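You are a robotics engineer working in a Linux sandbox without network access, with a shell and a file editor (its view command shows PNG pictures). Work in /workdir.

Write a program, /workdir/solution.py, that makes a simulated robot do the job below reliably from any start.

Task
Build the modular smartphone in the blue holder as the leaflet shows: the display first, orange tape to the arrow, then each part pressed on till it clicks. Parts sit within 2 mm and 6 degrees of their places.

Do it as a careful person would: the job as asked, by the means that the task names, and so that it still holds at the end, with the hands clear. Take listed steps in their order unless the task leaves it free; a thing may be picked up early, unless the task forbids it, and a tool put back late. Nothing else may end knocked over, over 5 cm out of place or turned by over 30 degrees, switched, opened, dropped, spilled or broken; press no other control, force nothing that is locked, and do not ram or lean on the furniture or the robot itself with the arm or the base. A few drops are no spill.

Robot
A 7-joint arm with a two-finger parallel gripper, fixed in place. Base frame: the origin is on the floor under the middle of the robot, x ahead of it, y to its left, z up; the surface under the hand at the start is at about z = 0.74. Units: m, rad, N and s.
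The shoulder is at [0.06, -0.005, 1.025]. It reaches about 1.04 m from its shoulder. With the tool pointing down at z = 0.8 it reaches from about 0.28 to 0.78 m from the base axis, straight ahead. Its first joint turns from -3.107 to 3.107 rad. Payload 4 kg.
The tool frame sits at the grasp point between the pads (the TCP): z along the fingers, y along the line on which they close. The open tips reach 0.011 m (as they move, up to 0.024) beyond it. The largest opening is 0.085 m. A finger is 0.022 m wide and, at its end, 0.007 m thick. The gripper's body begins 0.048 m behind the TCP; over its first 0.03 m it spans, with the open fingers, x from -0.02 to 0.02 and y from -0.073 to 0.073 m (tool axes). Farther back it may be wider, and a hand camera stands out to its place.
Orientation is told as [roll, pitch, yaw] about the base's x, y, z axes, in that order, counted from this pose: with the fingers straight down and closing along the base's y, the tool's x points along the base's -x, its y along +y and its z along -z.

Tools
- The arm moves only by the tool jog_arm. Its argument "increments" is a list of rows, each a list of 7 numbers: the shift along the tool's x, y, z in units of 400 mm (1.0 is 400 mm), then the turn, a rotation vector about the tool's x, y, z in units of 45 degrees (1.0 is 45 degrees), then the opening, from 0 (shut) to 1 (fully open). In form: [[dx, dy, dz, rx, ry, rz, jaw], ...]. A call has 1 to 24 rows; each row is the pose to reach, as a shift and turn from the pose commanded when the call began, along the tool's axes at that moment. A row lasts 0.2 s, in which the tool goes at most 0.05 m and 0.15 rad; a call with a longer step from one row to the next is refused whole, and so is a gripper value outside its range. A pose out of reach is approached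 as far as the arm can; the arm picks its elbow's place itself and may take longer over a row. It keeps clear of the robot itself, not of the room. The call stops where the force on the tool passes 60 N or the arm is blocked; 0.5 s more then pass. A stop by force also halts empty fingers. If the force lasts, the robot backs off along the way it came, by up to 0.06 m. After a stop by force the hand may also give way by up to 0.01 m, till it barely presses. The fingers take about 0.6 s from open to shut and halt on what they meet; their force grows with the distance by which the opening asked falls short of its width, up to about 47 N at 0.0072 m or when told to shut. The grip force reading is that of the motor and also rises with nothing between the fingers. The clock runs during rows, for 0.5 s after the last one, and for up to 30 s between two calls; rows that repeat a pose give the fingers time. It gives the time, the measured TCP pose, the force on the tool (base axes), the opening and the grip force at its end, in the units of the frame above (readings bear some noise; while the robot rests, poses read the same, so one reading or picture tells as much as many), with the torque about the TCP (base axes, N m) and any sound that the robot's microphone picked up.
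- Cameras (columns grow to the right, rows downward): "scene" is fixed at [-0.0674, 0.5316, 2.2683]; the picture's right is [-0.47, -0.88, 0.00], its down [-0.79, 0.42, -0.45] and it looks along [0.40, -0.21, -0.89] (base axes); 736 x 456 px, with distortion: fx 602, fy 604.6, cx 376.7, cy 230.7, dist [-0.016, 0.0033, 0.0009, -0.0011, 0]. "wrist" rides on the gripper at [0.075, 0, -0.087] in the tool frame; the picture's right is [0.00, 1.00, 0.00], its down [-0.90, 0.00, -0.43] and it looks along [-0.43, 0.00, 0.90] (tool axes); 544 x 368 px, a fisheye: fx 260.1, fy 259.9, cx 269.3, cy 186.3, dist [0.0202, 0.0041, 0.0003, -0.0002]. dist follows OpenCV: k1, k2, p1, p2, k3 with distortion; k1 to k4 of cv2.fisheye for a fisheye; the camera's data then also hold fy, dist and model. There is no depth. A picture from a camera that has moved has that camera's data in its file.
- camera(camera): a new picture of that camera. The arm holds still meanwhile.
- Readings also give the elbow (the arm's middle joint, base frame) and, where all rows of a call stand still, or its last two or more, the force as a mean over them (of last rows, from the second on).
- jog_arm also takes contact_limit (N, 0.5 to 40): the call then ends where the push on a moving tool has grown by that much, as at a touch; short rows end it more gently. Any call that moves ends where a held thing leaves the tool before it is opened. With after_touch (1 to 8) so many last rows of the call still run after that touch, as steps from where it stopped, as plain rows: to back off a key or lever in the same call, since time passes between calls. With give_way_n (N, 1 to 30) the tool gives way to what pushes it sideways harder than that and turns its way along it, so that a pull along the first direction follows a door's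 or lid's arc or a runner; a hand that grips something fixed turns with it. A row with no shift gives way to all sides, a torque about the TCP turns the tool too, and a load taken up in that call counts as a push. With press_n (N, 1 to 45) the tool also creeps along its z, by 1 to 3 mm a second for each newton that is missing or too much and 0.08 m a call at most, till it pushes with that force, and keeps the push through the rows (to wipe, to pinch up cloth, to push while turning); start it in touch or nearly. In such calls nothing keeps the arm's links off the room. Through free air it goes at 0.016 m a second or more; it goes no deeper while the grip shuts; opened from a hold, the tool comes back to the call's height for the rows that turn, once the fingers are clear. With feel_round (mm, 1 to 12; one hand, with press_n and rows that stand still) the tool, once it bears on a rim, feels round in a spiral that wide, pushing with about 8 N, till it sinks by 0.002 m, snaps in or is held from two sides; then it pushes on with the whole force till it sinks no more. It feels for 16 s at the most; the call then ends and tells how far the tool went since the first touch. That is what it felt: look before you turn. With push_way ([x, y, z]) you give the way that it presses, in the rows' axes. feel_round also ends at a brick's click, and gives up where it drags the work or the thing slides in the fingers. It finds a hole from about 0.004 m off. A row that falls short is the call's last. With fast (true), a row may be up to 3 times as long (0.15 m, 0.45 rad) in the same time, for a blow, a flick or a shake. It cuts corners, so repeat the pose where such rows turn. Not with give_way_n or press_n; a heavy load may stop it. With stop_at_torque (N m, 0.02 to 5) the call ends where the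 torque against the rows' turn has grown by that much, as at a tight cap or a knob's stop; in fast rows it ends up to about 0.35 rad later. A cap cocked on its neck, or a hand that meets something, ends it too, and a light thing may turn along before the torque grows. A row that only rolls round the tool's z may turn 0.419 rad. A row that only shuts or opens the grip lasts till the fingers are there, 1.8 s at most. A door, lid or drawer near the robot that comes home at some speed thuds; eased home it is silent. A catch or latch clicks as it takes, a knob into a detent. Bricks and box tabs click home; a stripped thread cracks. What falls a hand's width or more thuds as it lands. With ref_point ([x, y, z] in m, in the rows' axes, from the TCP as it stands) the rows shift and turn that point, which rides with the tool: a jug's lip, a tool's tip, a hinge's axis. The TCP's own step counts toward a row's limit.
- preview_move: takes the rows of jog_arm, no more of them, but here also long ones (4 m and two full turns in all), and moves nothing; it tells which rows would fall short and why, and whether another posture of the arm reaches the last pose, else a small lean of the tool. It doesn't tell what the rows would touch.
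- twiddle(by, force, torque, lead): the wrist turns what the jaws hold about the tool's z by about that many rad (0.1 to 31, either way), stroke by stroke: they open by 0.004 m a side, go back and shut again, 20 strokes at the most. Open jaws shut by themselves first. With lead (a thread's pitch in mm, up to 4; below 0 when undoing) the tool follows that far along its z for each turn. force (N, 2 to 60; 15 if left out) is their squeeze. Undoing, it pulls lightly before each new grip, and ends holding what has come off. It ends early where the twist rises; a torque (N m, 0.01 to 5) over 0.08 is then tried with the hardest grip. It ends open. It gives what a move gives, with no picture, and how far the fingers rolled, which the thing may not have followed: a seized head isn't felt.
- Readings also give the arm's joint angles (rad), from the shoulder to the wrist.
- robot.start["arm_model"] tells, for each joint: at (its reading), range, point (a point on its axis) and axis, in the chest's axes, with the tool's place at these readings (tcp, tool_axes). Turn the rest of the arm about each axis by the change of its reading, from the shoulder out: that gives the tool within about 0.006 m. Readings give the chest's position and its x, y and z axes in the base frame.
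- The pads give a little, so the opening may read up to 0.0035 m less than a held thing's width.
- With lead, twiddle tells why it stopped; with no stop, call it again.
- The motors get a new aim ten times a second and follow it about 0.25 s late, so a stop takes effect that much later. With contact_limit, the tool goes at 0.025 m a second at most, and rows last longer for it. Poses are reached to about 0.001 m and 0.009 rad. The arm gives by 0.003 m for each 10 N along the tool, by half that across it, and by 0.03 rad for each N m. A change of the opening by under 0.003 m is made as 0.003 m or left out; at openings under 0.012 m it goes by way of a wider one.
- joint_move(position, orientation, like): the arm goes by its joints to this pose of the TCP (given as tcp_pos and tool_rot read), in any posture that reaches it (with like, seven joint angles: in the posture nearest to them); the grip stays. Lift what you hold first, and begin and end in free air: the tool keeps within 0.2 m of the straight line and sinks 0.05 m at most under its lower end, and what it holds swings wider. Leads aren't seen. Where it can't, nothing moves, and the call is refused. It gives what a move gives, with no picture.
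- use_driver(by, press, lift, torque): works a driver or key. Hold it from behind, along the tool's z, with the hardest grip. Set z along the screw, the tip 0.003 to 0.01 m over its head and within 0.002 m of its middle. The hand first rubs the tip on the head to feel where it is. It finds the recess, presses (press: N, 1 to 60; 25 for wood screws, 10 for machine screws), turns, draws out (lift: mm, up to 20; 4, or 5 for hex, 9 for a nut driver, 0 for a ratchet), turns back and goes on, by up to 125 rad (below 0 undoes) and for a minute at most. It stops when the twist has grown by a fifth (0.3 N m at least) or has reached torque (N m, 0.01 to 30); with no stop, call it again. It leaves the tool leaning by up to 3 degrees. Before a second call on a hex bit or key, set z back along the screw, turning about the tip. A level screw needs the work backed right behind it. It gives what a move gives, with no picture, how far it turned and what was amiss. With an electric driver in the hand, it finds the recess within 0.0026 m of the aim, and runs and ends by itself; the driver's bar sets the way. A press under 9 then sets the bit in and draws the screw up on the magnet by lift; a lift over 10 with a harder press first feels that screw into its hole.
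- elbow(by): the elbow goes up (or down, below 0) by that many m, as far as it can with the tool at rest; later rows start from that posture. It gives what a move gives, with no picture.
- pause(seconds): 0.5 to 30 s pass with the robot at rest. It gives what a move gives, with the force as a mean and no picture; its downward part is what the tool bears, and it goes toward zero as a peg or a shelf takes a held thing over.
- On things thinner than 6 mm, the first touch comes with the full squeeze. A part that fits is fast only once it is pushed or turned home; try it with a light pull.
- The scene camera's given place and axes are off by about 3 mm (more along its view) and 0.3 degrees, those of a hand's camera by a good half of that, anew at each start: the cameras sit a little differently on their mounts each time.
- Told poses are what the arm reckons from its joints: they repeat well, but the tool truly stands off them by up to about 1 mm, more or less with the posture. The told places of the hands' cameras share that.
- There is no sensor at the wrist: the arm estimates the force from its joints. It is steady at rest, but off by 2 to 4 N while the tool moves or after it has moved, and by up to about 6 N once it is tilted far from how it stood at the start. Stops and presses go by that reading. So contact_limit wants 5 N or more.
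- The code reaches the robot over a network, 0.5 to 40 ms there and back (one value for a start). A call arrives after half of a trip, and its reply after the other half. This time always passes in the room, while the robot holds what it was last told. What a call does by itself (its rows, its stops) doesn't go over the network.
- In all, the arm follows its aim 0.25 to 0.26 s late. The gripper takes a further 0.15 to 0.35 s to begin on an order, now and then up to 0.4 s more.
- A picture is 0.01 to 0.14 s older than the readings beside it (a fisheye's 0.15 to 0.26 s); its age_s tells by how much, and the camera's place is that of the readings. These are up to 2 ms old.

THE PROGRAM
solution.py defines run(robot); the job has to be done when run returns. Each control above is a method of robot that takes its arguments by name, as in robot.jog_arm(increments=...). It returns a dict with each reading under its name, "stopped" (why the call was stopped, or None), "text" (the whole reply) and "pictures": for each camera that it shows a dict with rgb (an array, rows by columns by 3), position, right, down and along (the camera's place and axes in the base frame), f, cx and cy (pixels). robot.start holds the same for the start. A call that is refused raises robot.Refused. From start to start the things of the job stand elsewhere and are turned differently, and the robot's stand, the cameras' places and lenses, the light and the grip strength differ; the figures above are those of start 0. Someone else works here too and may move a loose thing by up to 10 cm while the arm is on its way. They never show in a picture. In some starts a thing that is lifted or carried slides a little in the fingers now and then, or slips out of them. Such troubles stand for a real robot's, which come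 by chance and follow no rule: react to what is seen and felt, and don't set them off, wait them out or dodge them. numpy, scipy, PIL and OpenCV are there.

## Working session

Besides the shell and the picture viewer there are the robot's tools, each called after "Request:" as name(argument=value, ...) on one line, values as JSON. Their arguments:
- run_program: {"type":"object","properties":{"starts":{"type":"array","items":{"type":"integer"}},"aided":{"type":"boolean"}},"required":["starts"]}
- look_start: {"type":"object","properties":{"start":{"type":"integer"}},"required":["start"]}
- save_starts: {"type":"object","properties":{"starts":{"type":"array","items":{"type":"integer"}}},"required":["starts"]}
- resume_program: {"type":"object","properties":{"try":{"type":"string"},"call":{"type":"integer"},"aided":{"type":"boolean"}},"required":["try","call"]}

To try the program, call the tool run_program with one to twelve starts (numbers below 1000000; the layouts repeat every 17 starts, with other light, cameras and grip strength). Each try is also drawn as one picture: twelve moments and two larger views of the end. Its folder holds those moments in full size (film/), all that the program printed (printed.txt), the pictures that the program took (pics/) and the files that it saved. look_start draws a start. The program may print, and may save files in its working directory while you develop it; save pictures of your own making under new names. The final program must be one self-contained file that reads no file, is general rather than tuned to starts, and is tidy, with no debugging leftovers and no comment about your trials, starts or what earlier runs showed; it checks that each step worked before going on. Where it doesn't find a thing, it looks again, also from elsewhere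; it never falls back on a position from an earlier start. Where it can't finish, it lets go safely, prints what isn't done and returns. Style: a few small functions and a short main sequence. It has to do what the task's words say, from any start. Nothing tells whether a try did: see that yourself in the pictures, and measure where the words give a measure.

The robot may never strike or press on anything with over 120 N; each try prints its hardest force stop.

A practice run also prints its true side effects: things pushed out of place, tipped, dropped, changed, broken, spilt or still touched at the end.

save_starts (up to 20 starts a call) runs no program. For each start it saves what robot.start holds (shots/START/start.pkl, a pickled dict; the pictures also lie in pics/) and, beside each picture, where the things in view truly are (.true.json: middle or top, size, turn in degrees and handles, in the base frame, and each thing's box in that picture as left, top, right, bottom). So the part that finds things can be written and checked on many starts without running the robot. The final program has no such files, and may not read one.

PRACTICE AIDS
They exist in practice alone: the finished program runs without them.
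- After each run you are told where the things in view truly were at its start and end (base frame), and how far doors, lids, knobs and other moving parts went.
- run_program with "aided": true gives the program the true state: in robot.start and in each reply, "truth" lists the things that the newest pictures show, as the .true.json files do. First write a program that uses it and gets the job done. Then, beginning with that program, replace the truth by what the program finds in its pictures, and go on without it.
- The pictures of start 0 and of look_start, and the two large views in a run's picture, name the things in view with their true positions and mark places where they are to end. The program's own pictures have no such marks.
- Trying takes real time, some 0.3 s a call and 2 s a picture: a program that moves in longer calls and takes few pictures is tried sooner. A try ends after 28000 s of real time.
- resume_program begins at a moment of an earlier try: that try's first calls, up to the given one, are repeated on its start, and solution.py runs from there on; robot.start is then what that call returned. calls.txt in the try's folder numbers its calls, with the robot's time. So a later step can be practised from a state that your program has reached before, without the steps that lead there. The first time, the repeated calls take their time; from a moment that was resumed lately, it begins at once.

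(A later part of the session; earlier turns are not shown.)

```bash
cd /workdir && ls && ls runs | tail -30 && wc -l src/*.py dev/*.py && cat src/a_geometry.py src/b_pictures.py
```

```text
data
dev
mk.sh
pics
runs
shots
solution.py
src
start0
view
004_start15
005_start15
006_start15
007_start15
008_start15
009_start15
010_start15
011_start15
012_start15
013_start15
014_start15
015_start15
016_start17
016_start18
016_start19
016_start20
016_start21
016_start22
016_start23
016_start24
016_start25
017_start18
018_start18
018_start22
018_start23
018_start27
018_start28
018_start29
018_start30
018_start31
    97 src/a_geometry.py
   118 src/b_pictures.py
   181 src/c_shapes.py
    35 src/d_parts.py
    98 src/e_hand.py
   257 src/f_task.py
    31 dev/P.py
    23 dev/c1.py
    31 dev/c2.py
    23 dev/c3.py
    48 dev/cal2.py
    16 dev/col1.py
    17 dev/col2.py
    45 dev/edge.py
    74 dev/exp3.py
    25 dev/exp4.py
    66 dev/exp5.py
    16 dev/exp6.py
    54 dev/exp7.py
     4 dev/exp8.py
    17 dev/exp9.py
    24 dev/explore1.py
    34 dev/explore2.py
    23 dev/fing.py
    39 dev/fit_holder.py
    33 dev/geo.py
   125 dev/hand_old.py
    38 dev/lib.py
    83 dev/lib2.py
     8 dev/mk3.py
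     7 dev/mk5.py
    13 dev/t1.py
    11 dev/t10.py
    30 dev/t11.py
    12 dev/t12.py
    15 dev/t13.py
    20 dev/t14.py
    13 dev/t2.py
    16 dev/t3.py
    12 dev/t4.py
    15 dev/t5.py
    69 dev/wrap.py
  1916 total
import numpy as np
import cv2
from collections import namedtuple
from scipy.optimize import least_squares
from scipy.spatial.distance import cdist
from scipy.spatial.transform import Rotation as Rot

# ---------------------------------------------------------------- geometry

MM = 0.001
OPEN = 0.085
TABLE, MAT, STAND = 0.740, 0.745, 0.752
UP = np.array([0.0, 0.0, 1.0])
STILL = np.zeros(3)
TOOL_DOWN = np.diag([-1.0, 1.0, -1.0])
SHOULDER = np.array([0.06, -0.005, 1.025])
WRIST_BEHIND_TCP, WRIST_REACH = 0.3095, 0.705
CAMERA_AT = np.array([0.0751, 0.0, -0.0874])
CAMERA_AXES = np.array([[0, 1, 0], [-0.90283, 0, -0.43], [-0.43, 0, 0.90283]]).T
HAND_HULL = np.array([[x, y, z] for xs, reach, z in [((-0.011, 0.011), 0.05, 0.012), ((-0.02, 0.02), 0.073, -0.05),
                                                     ((-0.045, 0.095), 0.035, -0.085)] for x in xs for y in (-reach, reach)])


class Pose(namedtuple('Pose', 'centre axes')):
    """Where a thing is: its middle, and its own axes as columns."""

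    def place(self, points):
        return self.centre + points @ self.axes.T

    def moved(self, shift, turn=STILL):
        return Pose(self.centre + shift, Rot.from_rotvec(turn).as_matrix() @ self.axes)

    def carrying(self, inner):
        """The pose of a thing whose pose within this one is given."""
        return Pose(self.place(inner.centre), self.axes @ inner.axes)

    def within(self, outer):
        return Pose((self.centre - outer.centre) @ outer.axes, outer.axes.T @ self.axes)

    def turn_to(self, other):
        return Rot.from_matrix(other.axes @ self.axes.T).as_rotvec()

    @property
    def yaw(self):
        return heading(self.axes[:, 0])

    @property
    def tilt(self):
        return np.arccos(np.clip(self.axes[2, 2], -1, 1))


def about(axis, angle):
    return Rot.from_euler(axis, angle).as_matrix()


def tool_axes(angles):
    return Rot.from_euler('xyz', angles).as_matrix() @ TOOL_DOWN


def tool_angles(tool):
    """Roll, pitch and yaw, the yaw counted so that the wrist gets there without winding up."""
    roll, pitch, yaw = Rot.from_matrix(tool.axes @ TOOL_DOWN).as_euler('xyz')
    away = heading(tool.centre - SHOULDER)
    return np.array([roll, pitch, away + (yaw - away) % (2 * np.pi)])


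def wrap(angle, period=2 * np.pi):
    return (angle + period / 2) % period - period / 2


def heading(vector):
    return np.arctan2(vector[1], vector[0])


def at_height(p, z):
    return np.array([p[0], p[1], z])


def apart(p, q):
    """Horizontal distance."""
    return np.linalg.norm((p - q)[..., :2], axis=-1)


def grid(*ranges):
    return np.stack(np.meshgrid(*ranges), -1).reshape(-1, len(ranges))


def tip_reach(opening):
    """How far the fingertips stand out beyond the TCP at this opening."""
    return np.sqrt(0.0575 ** 2 - (opening / 2 - 0.0055) ** 2) - 0.033


def in_reach(tool):
    wound = abs(tool_angles(tool)[2] - heading(tool.centre - SHOULDER) - np.pi)
    return wound < 2.5 and np.linalg.norm(tool.place(-WRIST_BEHIND_TCP * UP) - SHOULDER) < WRIST_REACH


# ---------------------------------------------------------------- pictures

# Each colour as it looks when the mat is (144, 160, 143): its RGB, the range of its shading, its most glare.
COLOURS = {
    'mat': ((144, 160, 143), 0.3, 1.35, 0), 'table': ((175, 160, 127), 0.45, 1.25, 10),
    'black': ((45, 44, 43), 0.2, 1.2, 25), 'slate': ((66, 66, 73), 0.3, 1.2, 45),
    'grey': ((190, 188, 182), 0.45, 1.35, 0), 'orange': ((225, 115, 42), 0.35, 1.2, 50),
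    'gold': ((215, 180, 85), 0.4, 1.25, 90), 'red': ((170, 50, 48), 0.35, 1.2, 50),
    'blue': ((40, 80, 158), 0.3, 1.3, 60), 'purple': ((92, 55, 135), 0.35, 1.2, 45),
    'green': ((42, 95, 55), 0.5, 1.2, 45), 'teal': ((35, 140, 132), 0.35, 1.2, 40),
}
COLOUR_NAMES = [*COLOURS, 'dark', 'ground']
MAT_HUE, TABLE_HUE = np.array([-0.105, -0.115]), np.array([0.09, -0.23])


def colour_table():
    """For each colour name, how well each RGB value (at 6 bits a channel) agrees with it."""
    def lab(rgb):
        return cv2.cvtColor(np.float32(np.clip(rgb, 0, 255) / 255)[None], cv2.COLOR_RGB2Lab)[0] * [0.4, 1, 1]

    values = np.indices((64, 64, 64)).reshape(3, -1).T * 4 + 2
    gaps = []
    for rgb, dark, bright, glare in COLOURS.values():
        looks = [np.array(rgb) * shade + white for shade, white in grid(np.linspace(dark, bright, 16), [0, glare / 2, glare])]
        gaps.append(cdist(lab(values), lab(np.array(looks)), 'sqeuclidean').min(1))
    table = np.exp((np.min(gaps, 0) - gaps) / 20 - np.array(gaps) / 1500)
    darkness = np.clip((125 - values @ [0.3, 0.6, 0.1]) / 40, 0, 1)
    return np.float32([*table, darkness, table[:2].max(0)])


AGREEMENT = colour_table()


def hues(rgb):
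    logs = np.log(cv2.blur(np.float32(rgb), (5, 5)) + 1)
    return logs[..., [0, 2]] - logs[..., [1]]


def white_balance(rgb):
    """The channel gains that give the mats their known hue."""
    seen, hue = hues(rgb).reshape(-1, 2), MAT_HUE
    for reach in (0.1, 0.08, 0.06, 0.04, 0.03, 0.03):
        hue = np.median(seen[np.linalg.norm(seen - hue, axis=1) < reach], 0)
    return np.exp(np.insert(MAT_HUE - hue, 1, 0))


class Picture:
    """A picture of the hand camera, with the poses of camera and tool."""

    def __init__(self, data, mount, gains, opening):
        self.data = data
        self.told = Rot.from_matrix(np.array([data['right'], data['down'], data['along']]).T).as_matrix()
        axes = self.told @ CAMERA_AXES.T
        self.tool = Pose(data['position'] - axes @ CAMERA_AT, axes)
        self.set_mount(mount)
        rgb = data['rgb'] * gains
        rgb[data['rgb'].min(2) > 235] = 255
        ground = np.linalg.norm(hues(rgb)[:, :, None] - [MAT_HUE, TABLE_HUE], axis=-1).min(-1) < 0.04
        self.rgb = np.float32(rgb * 160 / np.median(rgb[ground, 1] if ground.any() else 160))
        levels = np.clip(cv2.resize(self.rgb, None, fx=2, fy=2), 0, 255).astype(np.int32) // 4
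        self.codes = levels @ np.int32([4096, 64, 1])
        self.clear = self.clear_view(opening)

    def set_mount(self, mount):
        self.eye = self.data['position'] + self.told @ mount[:3]
        self.axes = self.told @ Rot.from_rotvec(mount[3:]).as_matrix()

    def project(self, points):
        d, k = self.data, self.data['dist'].tolist()
        x, y, z = np.moveaxis((points - self.eye.astype(points.dtype)) @ self.axes.astype(points.dtype), -1, 0)
        r = np.hypot(x, y) + 1e-12
        t = np.arctan2(r, z)
        t2 = t * t
        s = t * (1 + t2 * (k[0] + t2 * (k[1] + t2 * (k[2] + t2 * k[3])))) / r
        return np.stack([d['cx'] + d['f'] * x * s, d['cy'] + d['fy'] * y * s], -1)

    def clear_view(self, opening):
        """Mask, at twice the picture's size, of what neither the gripper nor the lens rim hides."""
        mask = np.zeros(self.codes.shape, np.uint8)
        cv2.circle(mask, (int(2 * self.data['cx']), int(2 * self.data['cy'])), int(2.06 * self.data['f']), 1, -1)
        inner, tip = opening / 2 - 0.5 * MM, tip_reach(opening) + MM
        boxes = [grid([-0.03, 0.03], [-0.07, 0.07], [-0.06, -0.045])]
        for side in (-1, 1):
            finger = grid([-0.012, 0.012], [side * inner, side * (inner + 0.009)], [-0.02, tip])
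            knuckle = grid([-0.02, 0.02], [side * inner, side * (inner + 0.035)], [-0.05, tip - 0.035])
            boxes += [finger, knuckle]
        for box in boxes:
            cv2.fillConvexPoly(mask, cv2.convexHull(np.int32(2 * self.project(self.tool.place(box)))), 0)
        mask[[0, -1]] = mask[:, [0, -1]] = 0
        return mask.astype(bool)

    def cells(self, points):
        pixels = (2 * self.project(points) + 1).astype(np.int32)
        return pixels[..., 1].clip(0, len(self.codes) - 1), pixels[..., 0].clip(0, self.codes.shape[1] - 1)

    def shows(self, points, colours):
        """How well the picture agrees with these colours at these points, and which points are in clear view."""
        cells = self.cells(points)
        return AGREEMENT[colours, self.codes[cells]], self.clear[cells]

    def edges(self, points, tangents, reach):
        """The strongest edge within reach (pixels) of each point: its pixel, its normal, and whether there is one."""
        pixels = self.project(points)
        along = self.project(points + tangents * 1e-4) - pixels
        along /= np.linalg.norm(along, axis=1, keepdims=True) + 1e-12
        across = along[:, ::-1] * [1, -1]
        steps = np.arange(-reach - 1, reach + 1.01, 0.25)
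        lines = pixels[:, None] + steps[:, None] * across[:, None]
        profile = np.mean([cv2.remap(self.rgb, np.float32(lines + side * along[:, None]), None, cv2.INTER_CUBIC)
                           for side in (-0.7, 0, 0.7)], 0)
        slope = np.linalg.norm(profile[:, 6:] - profile[:, :-6], axis=2)
        best = slope.argmax(1).clip(1, slope.shape[1] - 2)
        before, peak, after = (slope[np.arange(len(best)), best + k] for k in (-1, 0, 1))
        shift = steps[best + 3] + 0.25 * np.clip(0.5 * (before - after) / np.minimum(before - 2 * peak + after, -1e-6), -1, 1)
        found = (peak >= np.maximum(before, after)) & (peak > 10) & self.clear[self.cells(points)]
        return pixels + across * shift[:, None], across, found
```

```bash
cd /workdir && cat src/c_shapes.py src/d_parts.py
```

```text
# ---------------------------------------------------------------- shapes, and finding them in pictures

Layer = namedtuple('Layer', 'colour length width radius u v bottom top', defaults=(0, 0, None, None))
LYING = np.array([2 * MM, 2 * MM, 2 * MM, 0, 0, 0.1])


def disc(colour, across, u=0, v=0, **heights):
    return Layer(colour, across, across, across / 2, u, v, **heights)


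def outside(layer, points):
    """Signed distance from a layer's outline."""
    excess = np.abs(points[:, :2] - [layer.u, layer.v]) - [layer.length / 2, layer.width / 2] + layer.radius
    return np.linalg.norm(np.maximum(excess, 0), axis=1) + np.minimum(excess.max(1), 0) - layer.radius


def outline(layer, count):
    """Points evenly spread round a layer, with their outward normals."""
    angles = (np.arange(201) + 0.5) * np.pi / 100
    circle = np.c_[np.cos(angles), np.sin(angles)]
    core = np.array([layer.length, layer.width]) / 2 - layer.radius
    dense = np.sign(circle) * core + layer.radius * circle
    way = np.r_[0, np.cumsum(np.linalg.norm(np.diff(dense, axis=0), axis=1))]
    points = np.array([np.interp((np.arange(count) + 0.5) / count * way[-1], way, c) for c in dense.T]).T
    normals = points - points.clip(-core, core)
    normals /= np.linalg.norm(normals, axis=1, keepdims=True)
    return np.c_[points + [layer.u, layer.v], np.zeros(count)], np.c_[normals, np.zeros(count)]


class Shape:
    """A body and the layers on its top (in mm), as sample points round its middle (in m).

    A sample is a row: a point, the normal of a face that must be in view, the normal of one that must not,
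    then a tangent (edges) or the number of its layer (spots).
    """

    def __init__(self, height, body, *layers):
        self.size = np.array([body.length, body.width, height]) * MM
        self.round = body.radius * 2 == body.length
        self.middle = UP * height / 2
        self.pitch = max(self.size[:2].min() / 5, 2 * MM)
        body = body._replace(bottom=body.bottom or 0, top=body.top or height)
        self.layers = [body] + [layer._replace(top=layer.top or body.top) for layer in layers]
        self.colours = np.array([COLOUR_NAMES.index(layer.colour) for layer in self.layers])
        self.edges = np.vstack([self.rim(layer) for layer in self.layers])
        self.spots = self.faces()
        self.around = self.rim(body)[::2]
        self.around[:, :3] += 1.8 * MM * (self.around[:, 3:6] + self.around[:, 6:9])

    def rows(self, points, *columns):
        return np.hstack([(points - self.middle) * MM] + [np.broadcast_to(c, (len(points), np.shape(c)[-1])) for c in columns])

    def rim(self, layer):
        """The edges of a flat layer, or those of a thick one that can be part of its silhouette."""
        points, normals = outline(layer, int(np.clip((layer.length + layer.width) * 0.8, 12, 72)))
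        tangents, top = np.cross(UP, normals), points + UP * layer.top
        if layer.bottom is None:
            return self.rows(top, UP, -UP, tangents)
        bottom = points + UP * layer.bottom
        return np.vstack([self.rows(top, UP, normals, tangents), self.rows(top, normals, UP, tangents),
                          self.rows(bottom, normals, -UP, tangents), self.rows(bottom, -UP, normals, tangents)])

    def faces(self):
        body = self.layers[0]
        points = grid(np.linspace(-0.5, 0.5, 61) * body.length, np.linspace(-0.5, 0.5, 47) * body.width, [0])
        points = np.random.default_rng(0).permutation(points)
        gaps = np.array([outside(layer, points) for layer in self.layers])
        rows = []
        for number, layer in enumerate(self.layers):
            margin = np.minimum(-gaps[number], gaps[number + 1:].min(0, initial=99))
            own = points[margin > min(margin.max() * 0.5, 1.5)][:12 if number else 40]
            rows.append(self.rows(own + UP * layer.top, UP, -UP, [number]))
        sides, normals = outline(body, 40)
        return np.vstack(rows + [self.rows(points[gaps[0] < -1.5][:40] + UP * body.bottom, -UP, UP, [0]),
                                 self.rows(sides + UP * (body.bottom + body.top) / 2, normals, -normals, [0])])

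    def half_height(self, axes):
        return np.abs(axes[2]) @ self.size / 2


def in_view(samples, eyes):
    """Which samples count from these eye points (in the shape's own axes)."""
    def facing(normals):
        return eyes @ normals.T > (samples[:, :3] * normals).sum(1)

    return facing(samples[:, 3:6]) & ~facing(samples[:, 6:9])


def likeness(shape, pictures, centres, axes):
    """From 0 to 1 for each pose (all with the same side up): its layers show their colours, with bare ground around."""
    spots = shape.spots[shape.spots[:, 3:6] @ axes[0, 2] > 0.6]
    layers = spots[:, 9].astype(int)
    scores = 0
    for picture in pictures:
        def shown(samples, colours):
            agree, clear = picture.shows(np.float32(samples[:, :3] @ axes.transpose(0, 2, 1) + centres[:, None]), colours)
            return agree * clear + 0.4 * ~clear

        agree = shown(spots, shape.colours[layers])
        marks = [0.35 + 0.65 * agree[:, layers == number].mean(1) for number in np.unique(layers)[1:]]
        body, ground = shown(shape.around, np.array([shape.colours[0], len(AGREEMENT) - 1])[:, None, None])
        due = in_view(shape.around, np.einsum('ni,nij->nj', picture.eye - centres, axes))
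        around = ((0.5 * (1 - body) + 0.5 * ground) * due).sum(1) / due.sum(1)
        scores += agree[:, layers == 0].mean(1) * (np.mean(marks, 0) if marks else 1) * around
    return scores / len(pictures)


def search(shape, pictures, places, rests):
    """The likeliest poses of a shape that rests in one of these ways at one of these places, with their marks, best first."""
    pitch = shape.pitch
    seeds = []
    for rest in rests:
        centres = places + UP * shape.half_height(rest)
        probes = centres[:, None] + grid([-1, 0, 1], [-1, 0, 1], [0]) * pitch
        agree, clear = pictures[0].shows(probes, np.unique(shape.colours[shape.colours < len(COLOURS)])[:, None, None])
        centres = centres[(agree.max(0) * clear).mean(1) > 0.3]
        yaws = [0] if shape.round and abs(rest[2, 2]) > 0.9 else np.arange(0, 2 * np.pi, 2 * pitch / shape.size.max())
        for turn in about('z', yaws) @ rest if len(centres) else []:
            scores = likeness(shape, pictures[:1], centres, np.broadcast_to(turn, (len(centres), 3, 3)))
            seeds += [(scores[k], Pose(centres[k], turn)) for k in np.argsort(-scores)[:20] if scores[k] > 0.1]
    kept = []
    for _, pose in sorted(seeds, key=lambda seed: -seed[0]):
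        rivals = [other for other in kept if apart(other.centre, pose.centre) < 3.5 * pitch]
        if len(kept) < 6 + 4 * len(rests) and len(rivals) < 2 + 2 * len(rests) \
                and all(np.trace(other.axes.T @ pose.axes) < 2 for other in rivals):
            kept.append(pose)
    poses = [fit(shape, climb(shape, pictures, pose), pictures, LYING) for pose in kept]
    return sorted(((grade(shape, pose, pictures), pose) for pose in poses), key=lambda found: -found[0])


def climb(shape, pictures, pose):
    """Shift a pose, also along the first picture's line of sight, and turn it on the level till it is likeliest."""
    ray = (pose.centre - pictures[0].eye) / (pose.centre - pictures[0].eye)[2]
    scan = grid([0], [0], sorted(np.arange(-14, 24, 2) * MM, key=abs), [0])
    nudges = grid([0, -1, 1], [0, -1, 1], [0], [0, -1, 1]) * shape.pitch
    for steps in [nudges * 0.5, scan, nudges * 0.4, nudges * 0.25, scan, nudges * 0.2, nudges * 0.1, nudges * 0.05]:
        centres = pose.centre + steps[:, :3] * [1, 1, 0] + steps[:, 2:3] * ray
        axes = about('z', steps[:, 3] * 2 / shape.size.max()) @ pose.axes
        above = centres[:, 2] - shape.half_height(pose.axes) > TABLE - 3 * MM
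        best = (likeness(shape, pictures, centres, axes) * above - np.abs(steps[:, 2])).argmax()
        pose = Pose(centres[best], axes[best])
    return pose


def grade(shape, pose, pictures):
    """How well a pose explains the pictures' colours and edges, from 0 to 1."""
    due = sum(in_view(shape.edges, (picture.eye - pose.centre) @ pose.axes).sum() for picture in pictures)
    on_edge = np.exp(-edge_misfit(shape, pose, pictures, 1.5)(pose) ** 2).sum() / due
    return np.sqrt(likeness(shape, pictures, pose.centre[None], pose.axes[None])[0]) * on_edge


def edge_misfit(shape, pose, pictures, reach):
    """Find the shape's edges near a pose; gives a function that tells how far they are from any pose's (pixels)."""
    matches = []
    for picture in pictures:
        edges = shape.edges[in_view(shape.edges, (picture.eye - pose.centre) @ pose.axes)]
        pixels, across, found = picture.edges(pose.place(edges[:, :3]), edges[:, 9:] @ pose.axes.T, reach)
        matches.append((picture, edges[found, :3], pixels[found], across[found]))
    return lambda other: np.concatenate([((picture.project(other.place(points)) - pixels) * across).sum(1)
                                         for picture, points, pixels, across in matches])


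def fit(shape, pose, pictures, freedom):
    """Fit a pose to the edges in the pictures; freedom is how far it may shift and turn, along and about x, y, z."""
    start, change = pose, np.zeros(6)

    def changed(x):
        return start.moved(*(x * freedom).reshape(2, 3))

    for reach in (3, 2, 1.5, 1.5):
        misfit = edge_misfit(shape, changed(change), pictures, reach)
        errors = misfit(changed(change))
        slopes = np.array([misfit(changed(change + step)) - errors for step in np.eye(6) * 0.01]).T / 0.01
        step = np.zeros(6)
        for _ in range(6):
            weighted = slopes.T / (1 + ((errors + slopes @ step) / 0.4) ** 2)
            step = -np.linalg.solve(weighted @ slopes + 0.1 * np.eye(6), weighted @ errors + 0.1 * change)
        change += step
    return changed(change)


# ---------------------------------------------------------------- the holder and the parts, as the leaflet shows them

HOLDER = Shape(16, Layer('blue', 170, 96, 6.4, top=8), Layer('black', 122, 48, 4.3, bottom=8, top=16),
               disc('orange', 6, 76))
SCREWED_HOLDER = Shape(16, *HOLDER.layers[:2], *(disc('grey', 6.25, u, v, top=9.1) for u, v in grid([-78, 78], [-41, 41])))
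TAPE = Layer('orange', 14.5, 30, 0.3, 50.2)
RING = Shape(4, disc('dark', 13.6), disc('gold', 12.2), disc('dark', 8.4))

# seat: the place of the part's underside, in mm from the middle of the pad's top, u towards the arrow.
# across: the part's axis along which the jaws close. tips: the fingertips' height over its underside (mm).
Part = namedtuple('Part', 'name shape seat across tips turnable', defaults=[True])
PARTS = [
    Part('display', Shape(2.7, Layer('slate', 134, 60, 7), TAPE), (0, 0, 0), 1, -2, False),
    Part('core frame', Shape(4.6, Layer('grey', 134, 60, 7, top=2.3), TAPE, Layer('orange', 58, 9, 0.3, -10)), (0, 0, 2.7), 1, -1.5, False),
    Part('vibration motor', Shape(6, disc('grey', 12), disc('red', 7.6)), (-54, -18, 5), 0, 3),
    Part('charging port', Shape(6, Layer('blue', 16, 14, 0.8), Layer('grey', 6.4, 8.4, 0.3, -4.8)), (-54, -2.1, 5), 0, 3, False),
    Part('speaker', Shape(6, Layer('black', 16, 16, 1.2)), (-54, 16, 5), 0, 3),
    Part('module bracket', Shape(5, Layer('grey', 18, 53, 0.5, bottom=3.5)), (-54, 0, 8), 0, 0.5),
    Part('logic board', Shape(3, Layer('green', 41, 52, 0.8, top=1.6), Layer('purple', 4, 6, 0.3, 12.8, 17),
                              Layer('red', 4, 6, 0.3, 12.8, -16), Layer('orange', 4, 6, 0.3, -12.8, -2.1)), (42.7, 0, 5), 1, -1, False),
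    Part('SIM holder', Shape(5, Layer('grey', 12, 14, 0.8), Layer('gold', 7.6, 9.8, 0.3)), (29.9, -17, 7), 0, 2),
    Part('radio shield', Shape(5, Layer('orange', 12, 9, 0.8)), (29.9, -2.1, 7), 0, 2),
    Part('processor shield', Shape(5, Layer('grey', 12, 18, 0.8)), (29.9, 15, 7), 0, 2),
    Part('earpiece', Shape(5, Layer('red', 12, 16, 0.8), Layer('grey', 7, 12.5, 2)), (55.5, -16, 7), 0, 2),
    Part('zoom camera', Shape(5, Layer('gold', 12, 11, 0.8), disc('dark', 8.6)), (55.5, 1.1, 7), 0, 2),
    Part('wide camera', Shape(5, Layer('purple', 12, 14, 0.8), disc('dark', 9.4)), (55.5, 17, 7), 0, 2),
    Part('battery', Shape(6, Layer('grey', 56, 42, 1), Layer('gold', 4, 41, 0.3, 26)), (-10, 0, 5), 1, 3, False),
    Part('charging coil', Shape(5, Layer('black', 40, 45.6, 0.5, bottom=3.5), disc('orange', 36), disc('dark', 15)), (-12, 0, 8), 1, 1.5),
    Part('back shell', Shape(10, Layer('teal', 134, 60, 7), disc('dark', 9, 55.4, 17), disc('dark', 9, 55.4, 1.1)), (0, 0, 5), 1, 3, False),
    Part('camera bezel', Shape(4, Layer('grey', 17, 33, 3, top=2.5), disc('dark', 9.3, 0, 8), disc('dark', 9.3, 0, -8)), (55.5, 9, 15), 0, -1),
    Part('first lens ring', RING, (55.5, 17, 17.5), 0, 1.2),
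    Part('second lens ring', RING, (55.5, 1.1, 17.5), 0, 1.2),
]
```

```bash
cd /workdir && cat src/e_hand.py src/f_task.py
```

```text
# ---------------------------------------------------------------- the hand

class Unfinished(Exception):
    """The job cannot be carried on."""


class Hand:
    """Moves the tool by base-frame poses, takes pictures, and keeps the latest readings."""

    def __init__(self, robot):
        self.robot, self.reply = robot, robot.start
        self.opening, self.clicks = OPEN, 0
        self.mount, self.gains, self.offsets = np.zeros(6), None, []

    @property
    def pose(self):
        offset = np.mean(self.offsets, 0) if self.offsets else 0
        return Pose(np.array(self.reply['tcp_pos']) + offset, tool_axes(self.reply['tool_rot']))

    @property
    def push(self):
        return self.reply['wrist_force'][2]

    def holds(self, width):
        return self.reply['grasp_force'] > 4 and -4 * MM < self.reply['gripper_width'] - width < 1.5 * MM

    def look(self):
        self.reply = self.robot.pause(seconds=0.5)
        data = self.robot.camera(camera='wrist')['pictures']['wrist']
        if self.gains is None:
            self.gains = white_balance(data['rgb'])
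        picture = Picture(data, self.mount, self.gains, self.reply['gripper_width'])
        self.offsets.append(picture.tool.centre - self.reply['tcp_pos'])
        return picture

    def jog(self, steps, **options):
        """Run (shift, turn) steps, given in base axes from the present pose; False if they were stopped."""
        axes = self.pose.axes
        rows = [[*(shift @ axes / 0.4), *(turn @ axes / (np.pi / 4)), self.opening / OPEN] for shift, turn in steps]
        self.reply = self.robot.jog_arm(increments=np.array(rows).tolist(), **options)
        self.clicks += 'snap' in str(self.reply.get('heard'))
        return not self.reply['stopped']

    def set_opening(self, opening):
        self.opening = float(np.clip(opening, 0, OPEN))
        self.jog([(STILL, STILL)] * 3)

    def go(self, goal, step=0.04, **options):
        """Move in a straight line, by so much a row; False if the move was stopped."""
        for _ in range(8):
            now = self.pose
            shift, start, swing = goal.centre - now.centre, tool_angles(now), tool_angles(goal) - tool_angles(now)
            count = int(max(np.linalg.norm(shift) / step, np.abs(swing).sum() / 0.14)) + 1
            shares = np.minimum(np.arange(1, min(count + 1, 24) + 1) / count, 1)
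            steps = [(shift * s, now.turn_to(Pose(None, tool_axes(start + swing * s)))) for s in shares]
            if not self.jog(steps, **options):
                return False
            if np.linalg.norm(goal.centre - self.pose.centre) < 4 * MM and np.abs(self.pose.turn_to(goal)).max() < 0.03:
                return True
        return False

    def settle(self, goal):
        """Take up the joints' slack till the tool stands at the goal."""
        for _ in range(7):
            shift, turn = goal.centre - self.pose.centre, self.pose.turn_to(goal)
            if np.abs(shift).max() < 0.4 * MM and np.abs(turn).max() < 0.007:
                break
            self.jog([(0.8 * shift, 0.6 * turn * (np.abs(turn) > 0.004))])

    def rise(self, height):
        """Go straight up till the TCP is at least this high."""
        now = self.pose
        return now.centre[2] > height - 2 * MM or self.go(Pose(at_height(now.centre, height), now.axes), step=0.012)

    def press(self, goal, force, deepest=1.5 * MM):
        """Go down on a goal's line and push straight, against the arm's give, till a click, this force or this depth
        under the goal. Gives the height over the goal at which it ended, and eases off."""
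        arms = [goal.centre - SHOULDER, goal.centre - self.reply['elbow']]
        bends = [np.cross(arm, UP) / 1300 for arm in arms]
        give = sum(np.cross(bend, arm) for bend, arm in zip(bends, arms)) + 0.0003 * UP
        rest, clicks, aim, load = self.push, self.clicks, self.pose.centre[2], 0
        stride = give[2] * min(4, force / 2)
        for _ in range(60):
            height, push = self.pose.centre[2], self.push - rest
            if push > force or height < goal.centre[2] - deepest or self.clicks > clicks:
                break
            aim -= stride
            more = (max(0, (height - aim - stride / 2) / give[2]) if push > 2.5 else 0) - load
            shift = -give * more if load + more else 0.5 * (goal.centre - self.pose.centre)
            load += more
            if not self.jog([(at_height(shift, -stride), -sum(bends) * more)] * 2):
                break
        height = self.pose.centre[2]
        if not self.reply['stopped']:
            self.jog([(at_height(give * load, max(height - aim, 0)), sum(bends) * load)] * 2)
        return height - goal.centre[2]


# ---------------------------------------------------------------- finding the holder and the parts

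UPRIGHT = [np.eye(3)]
TRAVEL = 0.805
CALIBRATION_VIEWS = [(180, 0, (0, 0.11, 0.1)), (180, 0, (0, -0.11, 0.1)), (90, 0.1, (-0.08, 0, 0.1)), (90, 0, (0, 0, 0.08)),
                     (180, 0.5, (0, 0, 0.07)), (270, 0.45, (0, 0, 0.07)), (270, 0, (-0.1, 0, 0.1)), (270, 0, (0, 0, 0.08)),
                     (180, 0, (0, 0, 0.07))]


def viewpoint(p, yaw, pitch):
    """A tool pose at p, pitched further and drawn in as far as the reach demands."""
    for extra, pull in grid(np.arange(0, 0.55, 0.05), np.arange(0, 0.3, 0.01)):
        tool = Pose(p - pull * at_height(p - SHOULDER, 0), tool_axes([0, pitch + extra, yaw]))
        if in_reach(tool):
            break
    return tool


def area(centre, reach, pitch):
    span = np.arange(-reach, reach + 1e-9, pitch)
    places = grid(span, span, [0]) + centre
    return places[apart(places, centre) < reach]


def find_holder(hand):
    """Look for the blue holder from above, and from other places till it is seen."""
    start = [0.52, 0.12, 1.06]
    hand.reply = hand.robot.joint_move(position=start, orientation=[0, 0.2, np.pi], like=[0.2, 0.3, 0, 1.2, 0, 1.3, 0])
    for x, y in [(0.55, 0.0), (0.55, 0.3), (0.45, -0.25), (0.4, 0.15), (0.4, 0.45)]:
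        hand.go(viewpoint(np.array([x, y, 1.05]), np.pi, 0.35))
        picture = hand.look()
        found = search(HOLDER, [picture], area(at_height(picture.eye, TABLE), 0.4, HOLDER.pitch), UPRIGHT)
        if found and found[0][0] > 0.45:
            return found[0][1]
    raise Unfinished('the blue holder was not found')


def calibrate(hand, holder):
    """Touch the holder's pad and view it from all round; fits the camera's mount and gives the pose of the pad's top."""
    pictures = []
    for yaw, pitch, offset in CALIBRATION_VIEWS:
        hand.go(viewpoint(holder.centre + offset, np.radians(yaw), pitch))
        pictures.append(hand.look())
    holder = fit_mount(hand, holder, pictures, None)
    hand.set_opening(0)
    touch = Pose(holder.centre + UP * (8 * MM + tip_reach(0)), tool_axes([0, 0, np.pi]))
    hand.go(touch.moved(UP * 6 * MM), step=0.012)
    hand.settle(touch.moved(UP * 5 * MM))
    error = hand.press(touch, 7, deepest=5 * MM)
    hand.rise(TRAVEL)
    if abs(error) > 4.5 * MM:
        raise Unfinished("the holder's pad was not felt where it was seen")
    holder = fit_mount(hand, holder, pictures, holder.centre[2] + error)
    return holder.moved(UP * 8 * MM)


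def fit_mount(hand, holder, pictures, height):
    """Fit the holder's pose and the camera's mount together; height is that of the holder's middle, if known."""
    def misfits(x):
        for picture in pictures:
            picture.set_mount(x[4:])
        known = 0 if height is None else (holder.centre[2] + x[2] - height) / (0.02 * MM)
        return np.r_[misfit(holder.moved(x[:3], UP * x[3])), known, x[4:] / scale[4:] * 0.3]

    scale = np.array([MM, MM, MM, 0.005] + [MM] * 3 + [0.005] * 3)
    for reach in (6, 4, 3, 2, 1.5, 1.5):
        misfit = edge_misfit(SCREWED_HOLDER, holder, pictures, reach)
        start = np.r_[0, 0, 0 if height is None else height - holder.centre[2], 0, hand.mount]
        x = least_squares(misfits, start, x_scale=scale, loss='cauchy', f_scale=reach / 4).x
        misfits(x)
        holder, hand.mount = holder.moved(x[:3], UP * x[3]), x[4:]
    if grade(HOLDER, holder, pictures) < 0.25:
        raise Unfinished('the blue holder could not be measured')
    return holder


class Bench:
    """The holder's pad, and pictures of the bench around it in which to look for parts."""

    def __init__(self, hand):
        self.hand = hand
        self.pad = calibrate(hand, find_holder(hand))
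        self.survey()

    def survey(self):
        hand = self.hand
        hand.rise(TRAVEL)
        hand.set_opening(OPEN)
        self.pictures, self.emptied = [], []
        sideways = [0.3, 0.15, 0, -0.15, -0.3]
        for x, y in [(-0.14, y) for y in sideways] + [(0.01, y) for y in sideways[::-1]]:
            hand.go(viewpoint(at_height(self.pad.centre + [x, y, 0], 0.87), np.pi, 0.3))
            self.pictures.append(hand.look())

    def open_places(self, places):
        """Those of these places that are on the bench and not on the holder."""
        x, y, _ = (places - self.pad.centre).T
        u, v, _ = np.abs((places - self.pad.centre) @ self.pad.axes).T
        return places[(x > -0.24) & (x < 0.19) & (np.abs(y) < 0.45) & ((u > 0.088) | (v > 0.051))]

    def guesses(self, part):
        """Where the survey's pictures seem to show a part, best first."""
        found = []
        for picture in self.pictures:
            places = self.open_places(area(at_height(picture.eye, STAND), 0.25, part.shape.pitch))
            found += search(part.shape, [picture], places, UPRIGHT)
        seen = list(self.emptied)
        for mark, pose in sorted(found, key=lambda entry: -entry[0]):
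            if mark > 0.2 and all(apart(pose.centre, place) > 0.015 for place in seen):
                seen.append(pose.centre)
                yield pose

    def close_views(self, p, span):
        """Three pictures of a thing of this span at p: from both sides, where it does not glare, and from the middle."""
        hand, pictures = self.hand, []
        hand.rise(TRAVEL)
        hand.opening = OPEN
        side = np.sign(hand.pose.centre[1] - p[1]) * np.array([0, 0.085, 0])
        for aside in (side, -side, 0 * side):
            views = [Pose(at_height(p + aside - [np.sin(pitch) * 0.05 + back, 0, 0], TRAVEL + span / 6), tool_axes([0, pitch, np.pi]))
                     for pitch, back in grid(np.arange(0, 0.8, 0.05), np.arange(0, 0.2, 0.02))]
            hand.go(next((view for view in views if self.clear(view)), views[-1]))
            pictures.append(hand.look())
        return pictures

    def inspect(self, part, guess, rests):
        """Measure a part in close views round a guessed pose; gives marks and poses, best first."""
        shape = part.shape
        places = area(guess.centre - UP * shape.half_height(guess.axes), 0.02 + shape.size.max() / 4, shape.pitch)
        return search(shape, self.close_views(guess.centre, shape.size.max()), places, rests)

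    def locate(self, part):
        for attempt in range(3):
            for _, guess in zip(range(4), self.guesses(part)):
                found = self.inspect(part, guess, UPRIGHT)
                if found and found[0][0] > 0.45:
                    return found[0][1]
            self.survey()
        raise Unfinished(f'the {part.name} was not found')

    def seat(self, part):
        return self.pad.carrying(Pose(np.array(part.seat) * MM + UP * part.shape.size[2] / 2, np.eye(3)))

    def clear(self, tool):
        """Whether the arm reaches a tool pose, with the hand short of the leaflet."""
        x, _, z = (tool.place(HAND_HULL) - self.pad.centre).T
        return in_reach(tool) and (x < 0.155 + 0.45 * z).all()

    def plan(self, part, pose, seat):
        """A way to grip a part that serves where it lies and at its seat: the tool's pose at each."""
        length = part.shape.size[1 - part.across]
        bottom = pose.centre[2] - part.shape.half_height(pose.axes)
        tips = max(part.tips * MM, (0.3 * MM if bottom < STAND - 3 * MM else -1))
        ways = []
        pitches = np.radians([0, 5, 10, 15, 20, 25, 30, 35, 40, 45, 50, 55])
        for pitch, side, flip, along in grid(pitches, [0, np.pi], [0, np.pi] if part.turnable else [0], [0, 0.15, 0.3, 0.38]):
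            if along and length < 0.1:
                continue
            axes = tool_axes([0, pitch, side + (part.across - 1) * np.pi / 2])
            corner = np.array([-min(pitch * 0.04, 0.008), 0, tip_reach(part.shape.size[part.across])])
            centre = -axes @ corner + tool_axes([0, 0, side + (part.across - 1) * np.pi / 2])[:, 0] * -along * length
            centre[2] = tips - part.shape.size[2] / 2 - (axes @ [-0.011, 0, corner[2]])[2]
            grip = Pose(centre, axes)
            level = Pose(pose.centre, about('z', pose.yaw))
            take, put = level.carrying(grip), Pose(seat.centre, seat.axes @ about('z', flip)).carrying(grip)
            cost = pitch + 2 * along + 0.05 * sum(abs(tool_angles(t)[2] - 3.9) for t in (take, put))
            ways.append((cost + 9 * (not self.clear(take)) + 9 * (not self.clear(put)), take, put))
        return min(ways, key=lambda way: way[0])[1:]


# ---------------------------------------------------------------- fitting the parts

def take(hand, part, tool):
    """Grip a part from this tool pose; False if the fingers were stopped or don't hold it."""
    width = part.shape.size[part.across]
    hand.opening = width + 8 * MM
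    hand.go(tool.moved(UP * 0.018), step=0.02)
    hand.settle(tool.moved(UP * 0.01))
    if not hand.go(tool.moved(UP * MM), step=0.001, contact_limit=7):
        return False
    hand.settle(tool)
    hand.set_opening(width - (8 if part.tips > 0 else 4) * MM)
    return hand.holds(width)


def carry(hand, part, goal):
    """Bring the held part to just over a tool pose; False if it was lost on the way."""
    now, width = hand.pose, part.shape.size[part.across]
    height = goal.centre[2] + max(0.009, 0.02 - part.seat[2] * MM)
    hand.rise(height)
    if hand.holds(width):
        hand.go(Pose(at_height(goal.centre, height), goal.axes), step=0.02)
    if hand.holds(width):
        hand.go(goal.moved(UP * 0.008), step=0.005)
        hand.settle(goal.moved(UP * 0.0075))
    return hand.holds(width)


def release(hand, part):
    hand.set_opening(part.shape.size[part.across] + 4 * MM)
    hand.rise(TRAVEL)


def press_home(hand, part, seat):
    top = seat.centre + UP * (part.shape.layers[0].top * MM - part.shape.size[2] / 2)
    goal = Pose(top + UP * tip_reach(0), hand.pose.axes if False else tool_axes([0, 0, seat.yaw + (part.across - 1) * np.pi / 2]))
    hand.opening = 0
    hand.go(Pose(at_height(goal.centre, TRAVEL), goal.axes))
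    hand.go(goal.moved(UP * 0.01), step=0.01)
    hand.settle(goal.moved(UP * 0.005))
    hand.press(goal, 52)
    hand.rise(TRAVEL)


def install(bench, part):
    hand, seat = bench.hand, bench.seat(part)
    for attempt in range(3):
        pose = bench.locate(part)
        grip, put = bench.plan(part, pose, seat)
        if not take(hand, part, grip):
            release(hand, part)
            continue
        bench.emptied.append(pose.centre)
        hand.look()
        error = (hand.pose.centre - grip.centre) @ grip.axes * [1, 0, 1]
        put = put.moved(put.axes @ error)
        if not carry(hand, part, put):
            release(hand, part)
            hand.set_opening(OPEN)
            hand.look()
            raise Unfinished('dropped')
        hand.look()
        clicks = hand.clicks
        height = hand.press(put, 5, deepest=1.0 * MM)
        if part.tips > 0 and hand.clicks == clicks:
            hand.press(put, 45, deepest=1.0 * MM)
        release(hand, part)
        if hand.clicks == clicks:
            bench.inspect(part, seat, UPRIGHT)
            if part.name == 'display':
                return
            press_home(hand, part, seat)
        if hand.clicks > clicks:
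            return
        raise Unfinished(f'the {part.name} did not click')
    raise Unfinished(f'the {part.name} could not be fitted')


def run(robot):
    hand = Hand(robot)
    try:
        bench = Bench(hand)
        for part in PARTS:
            install(bench, part)
    except Unfinished as problem:
        print('Not done:', problem)
    hand.rise(0.9)
```

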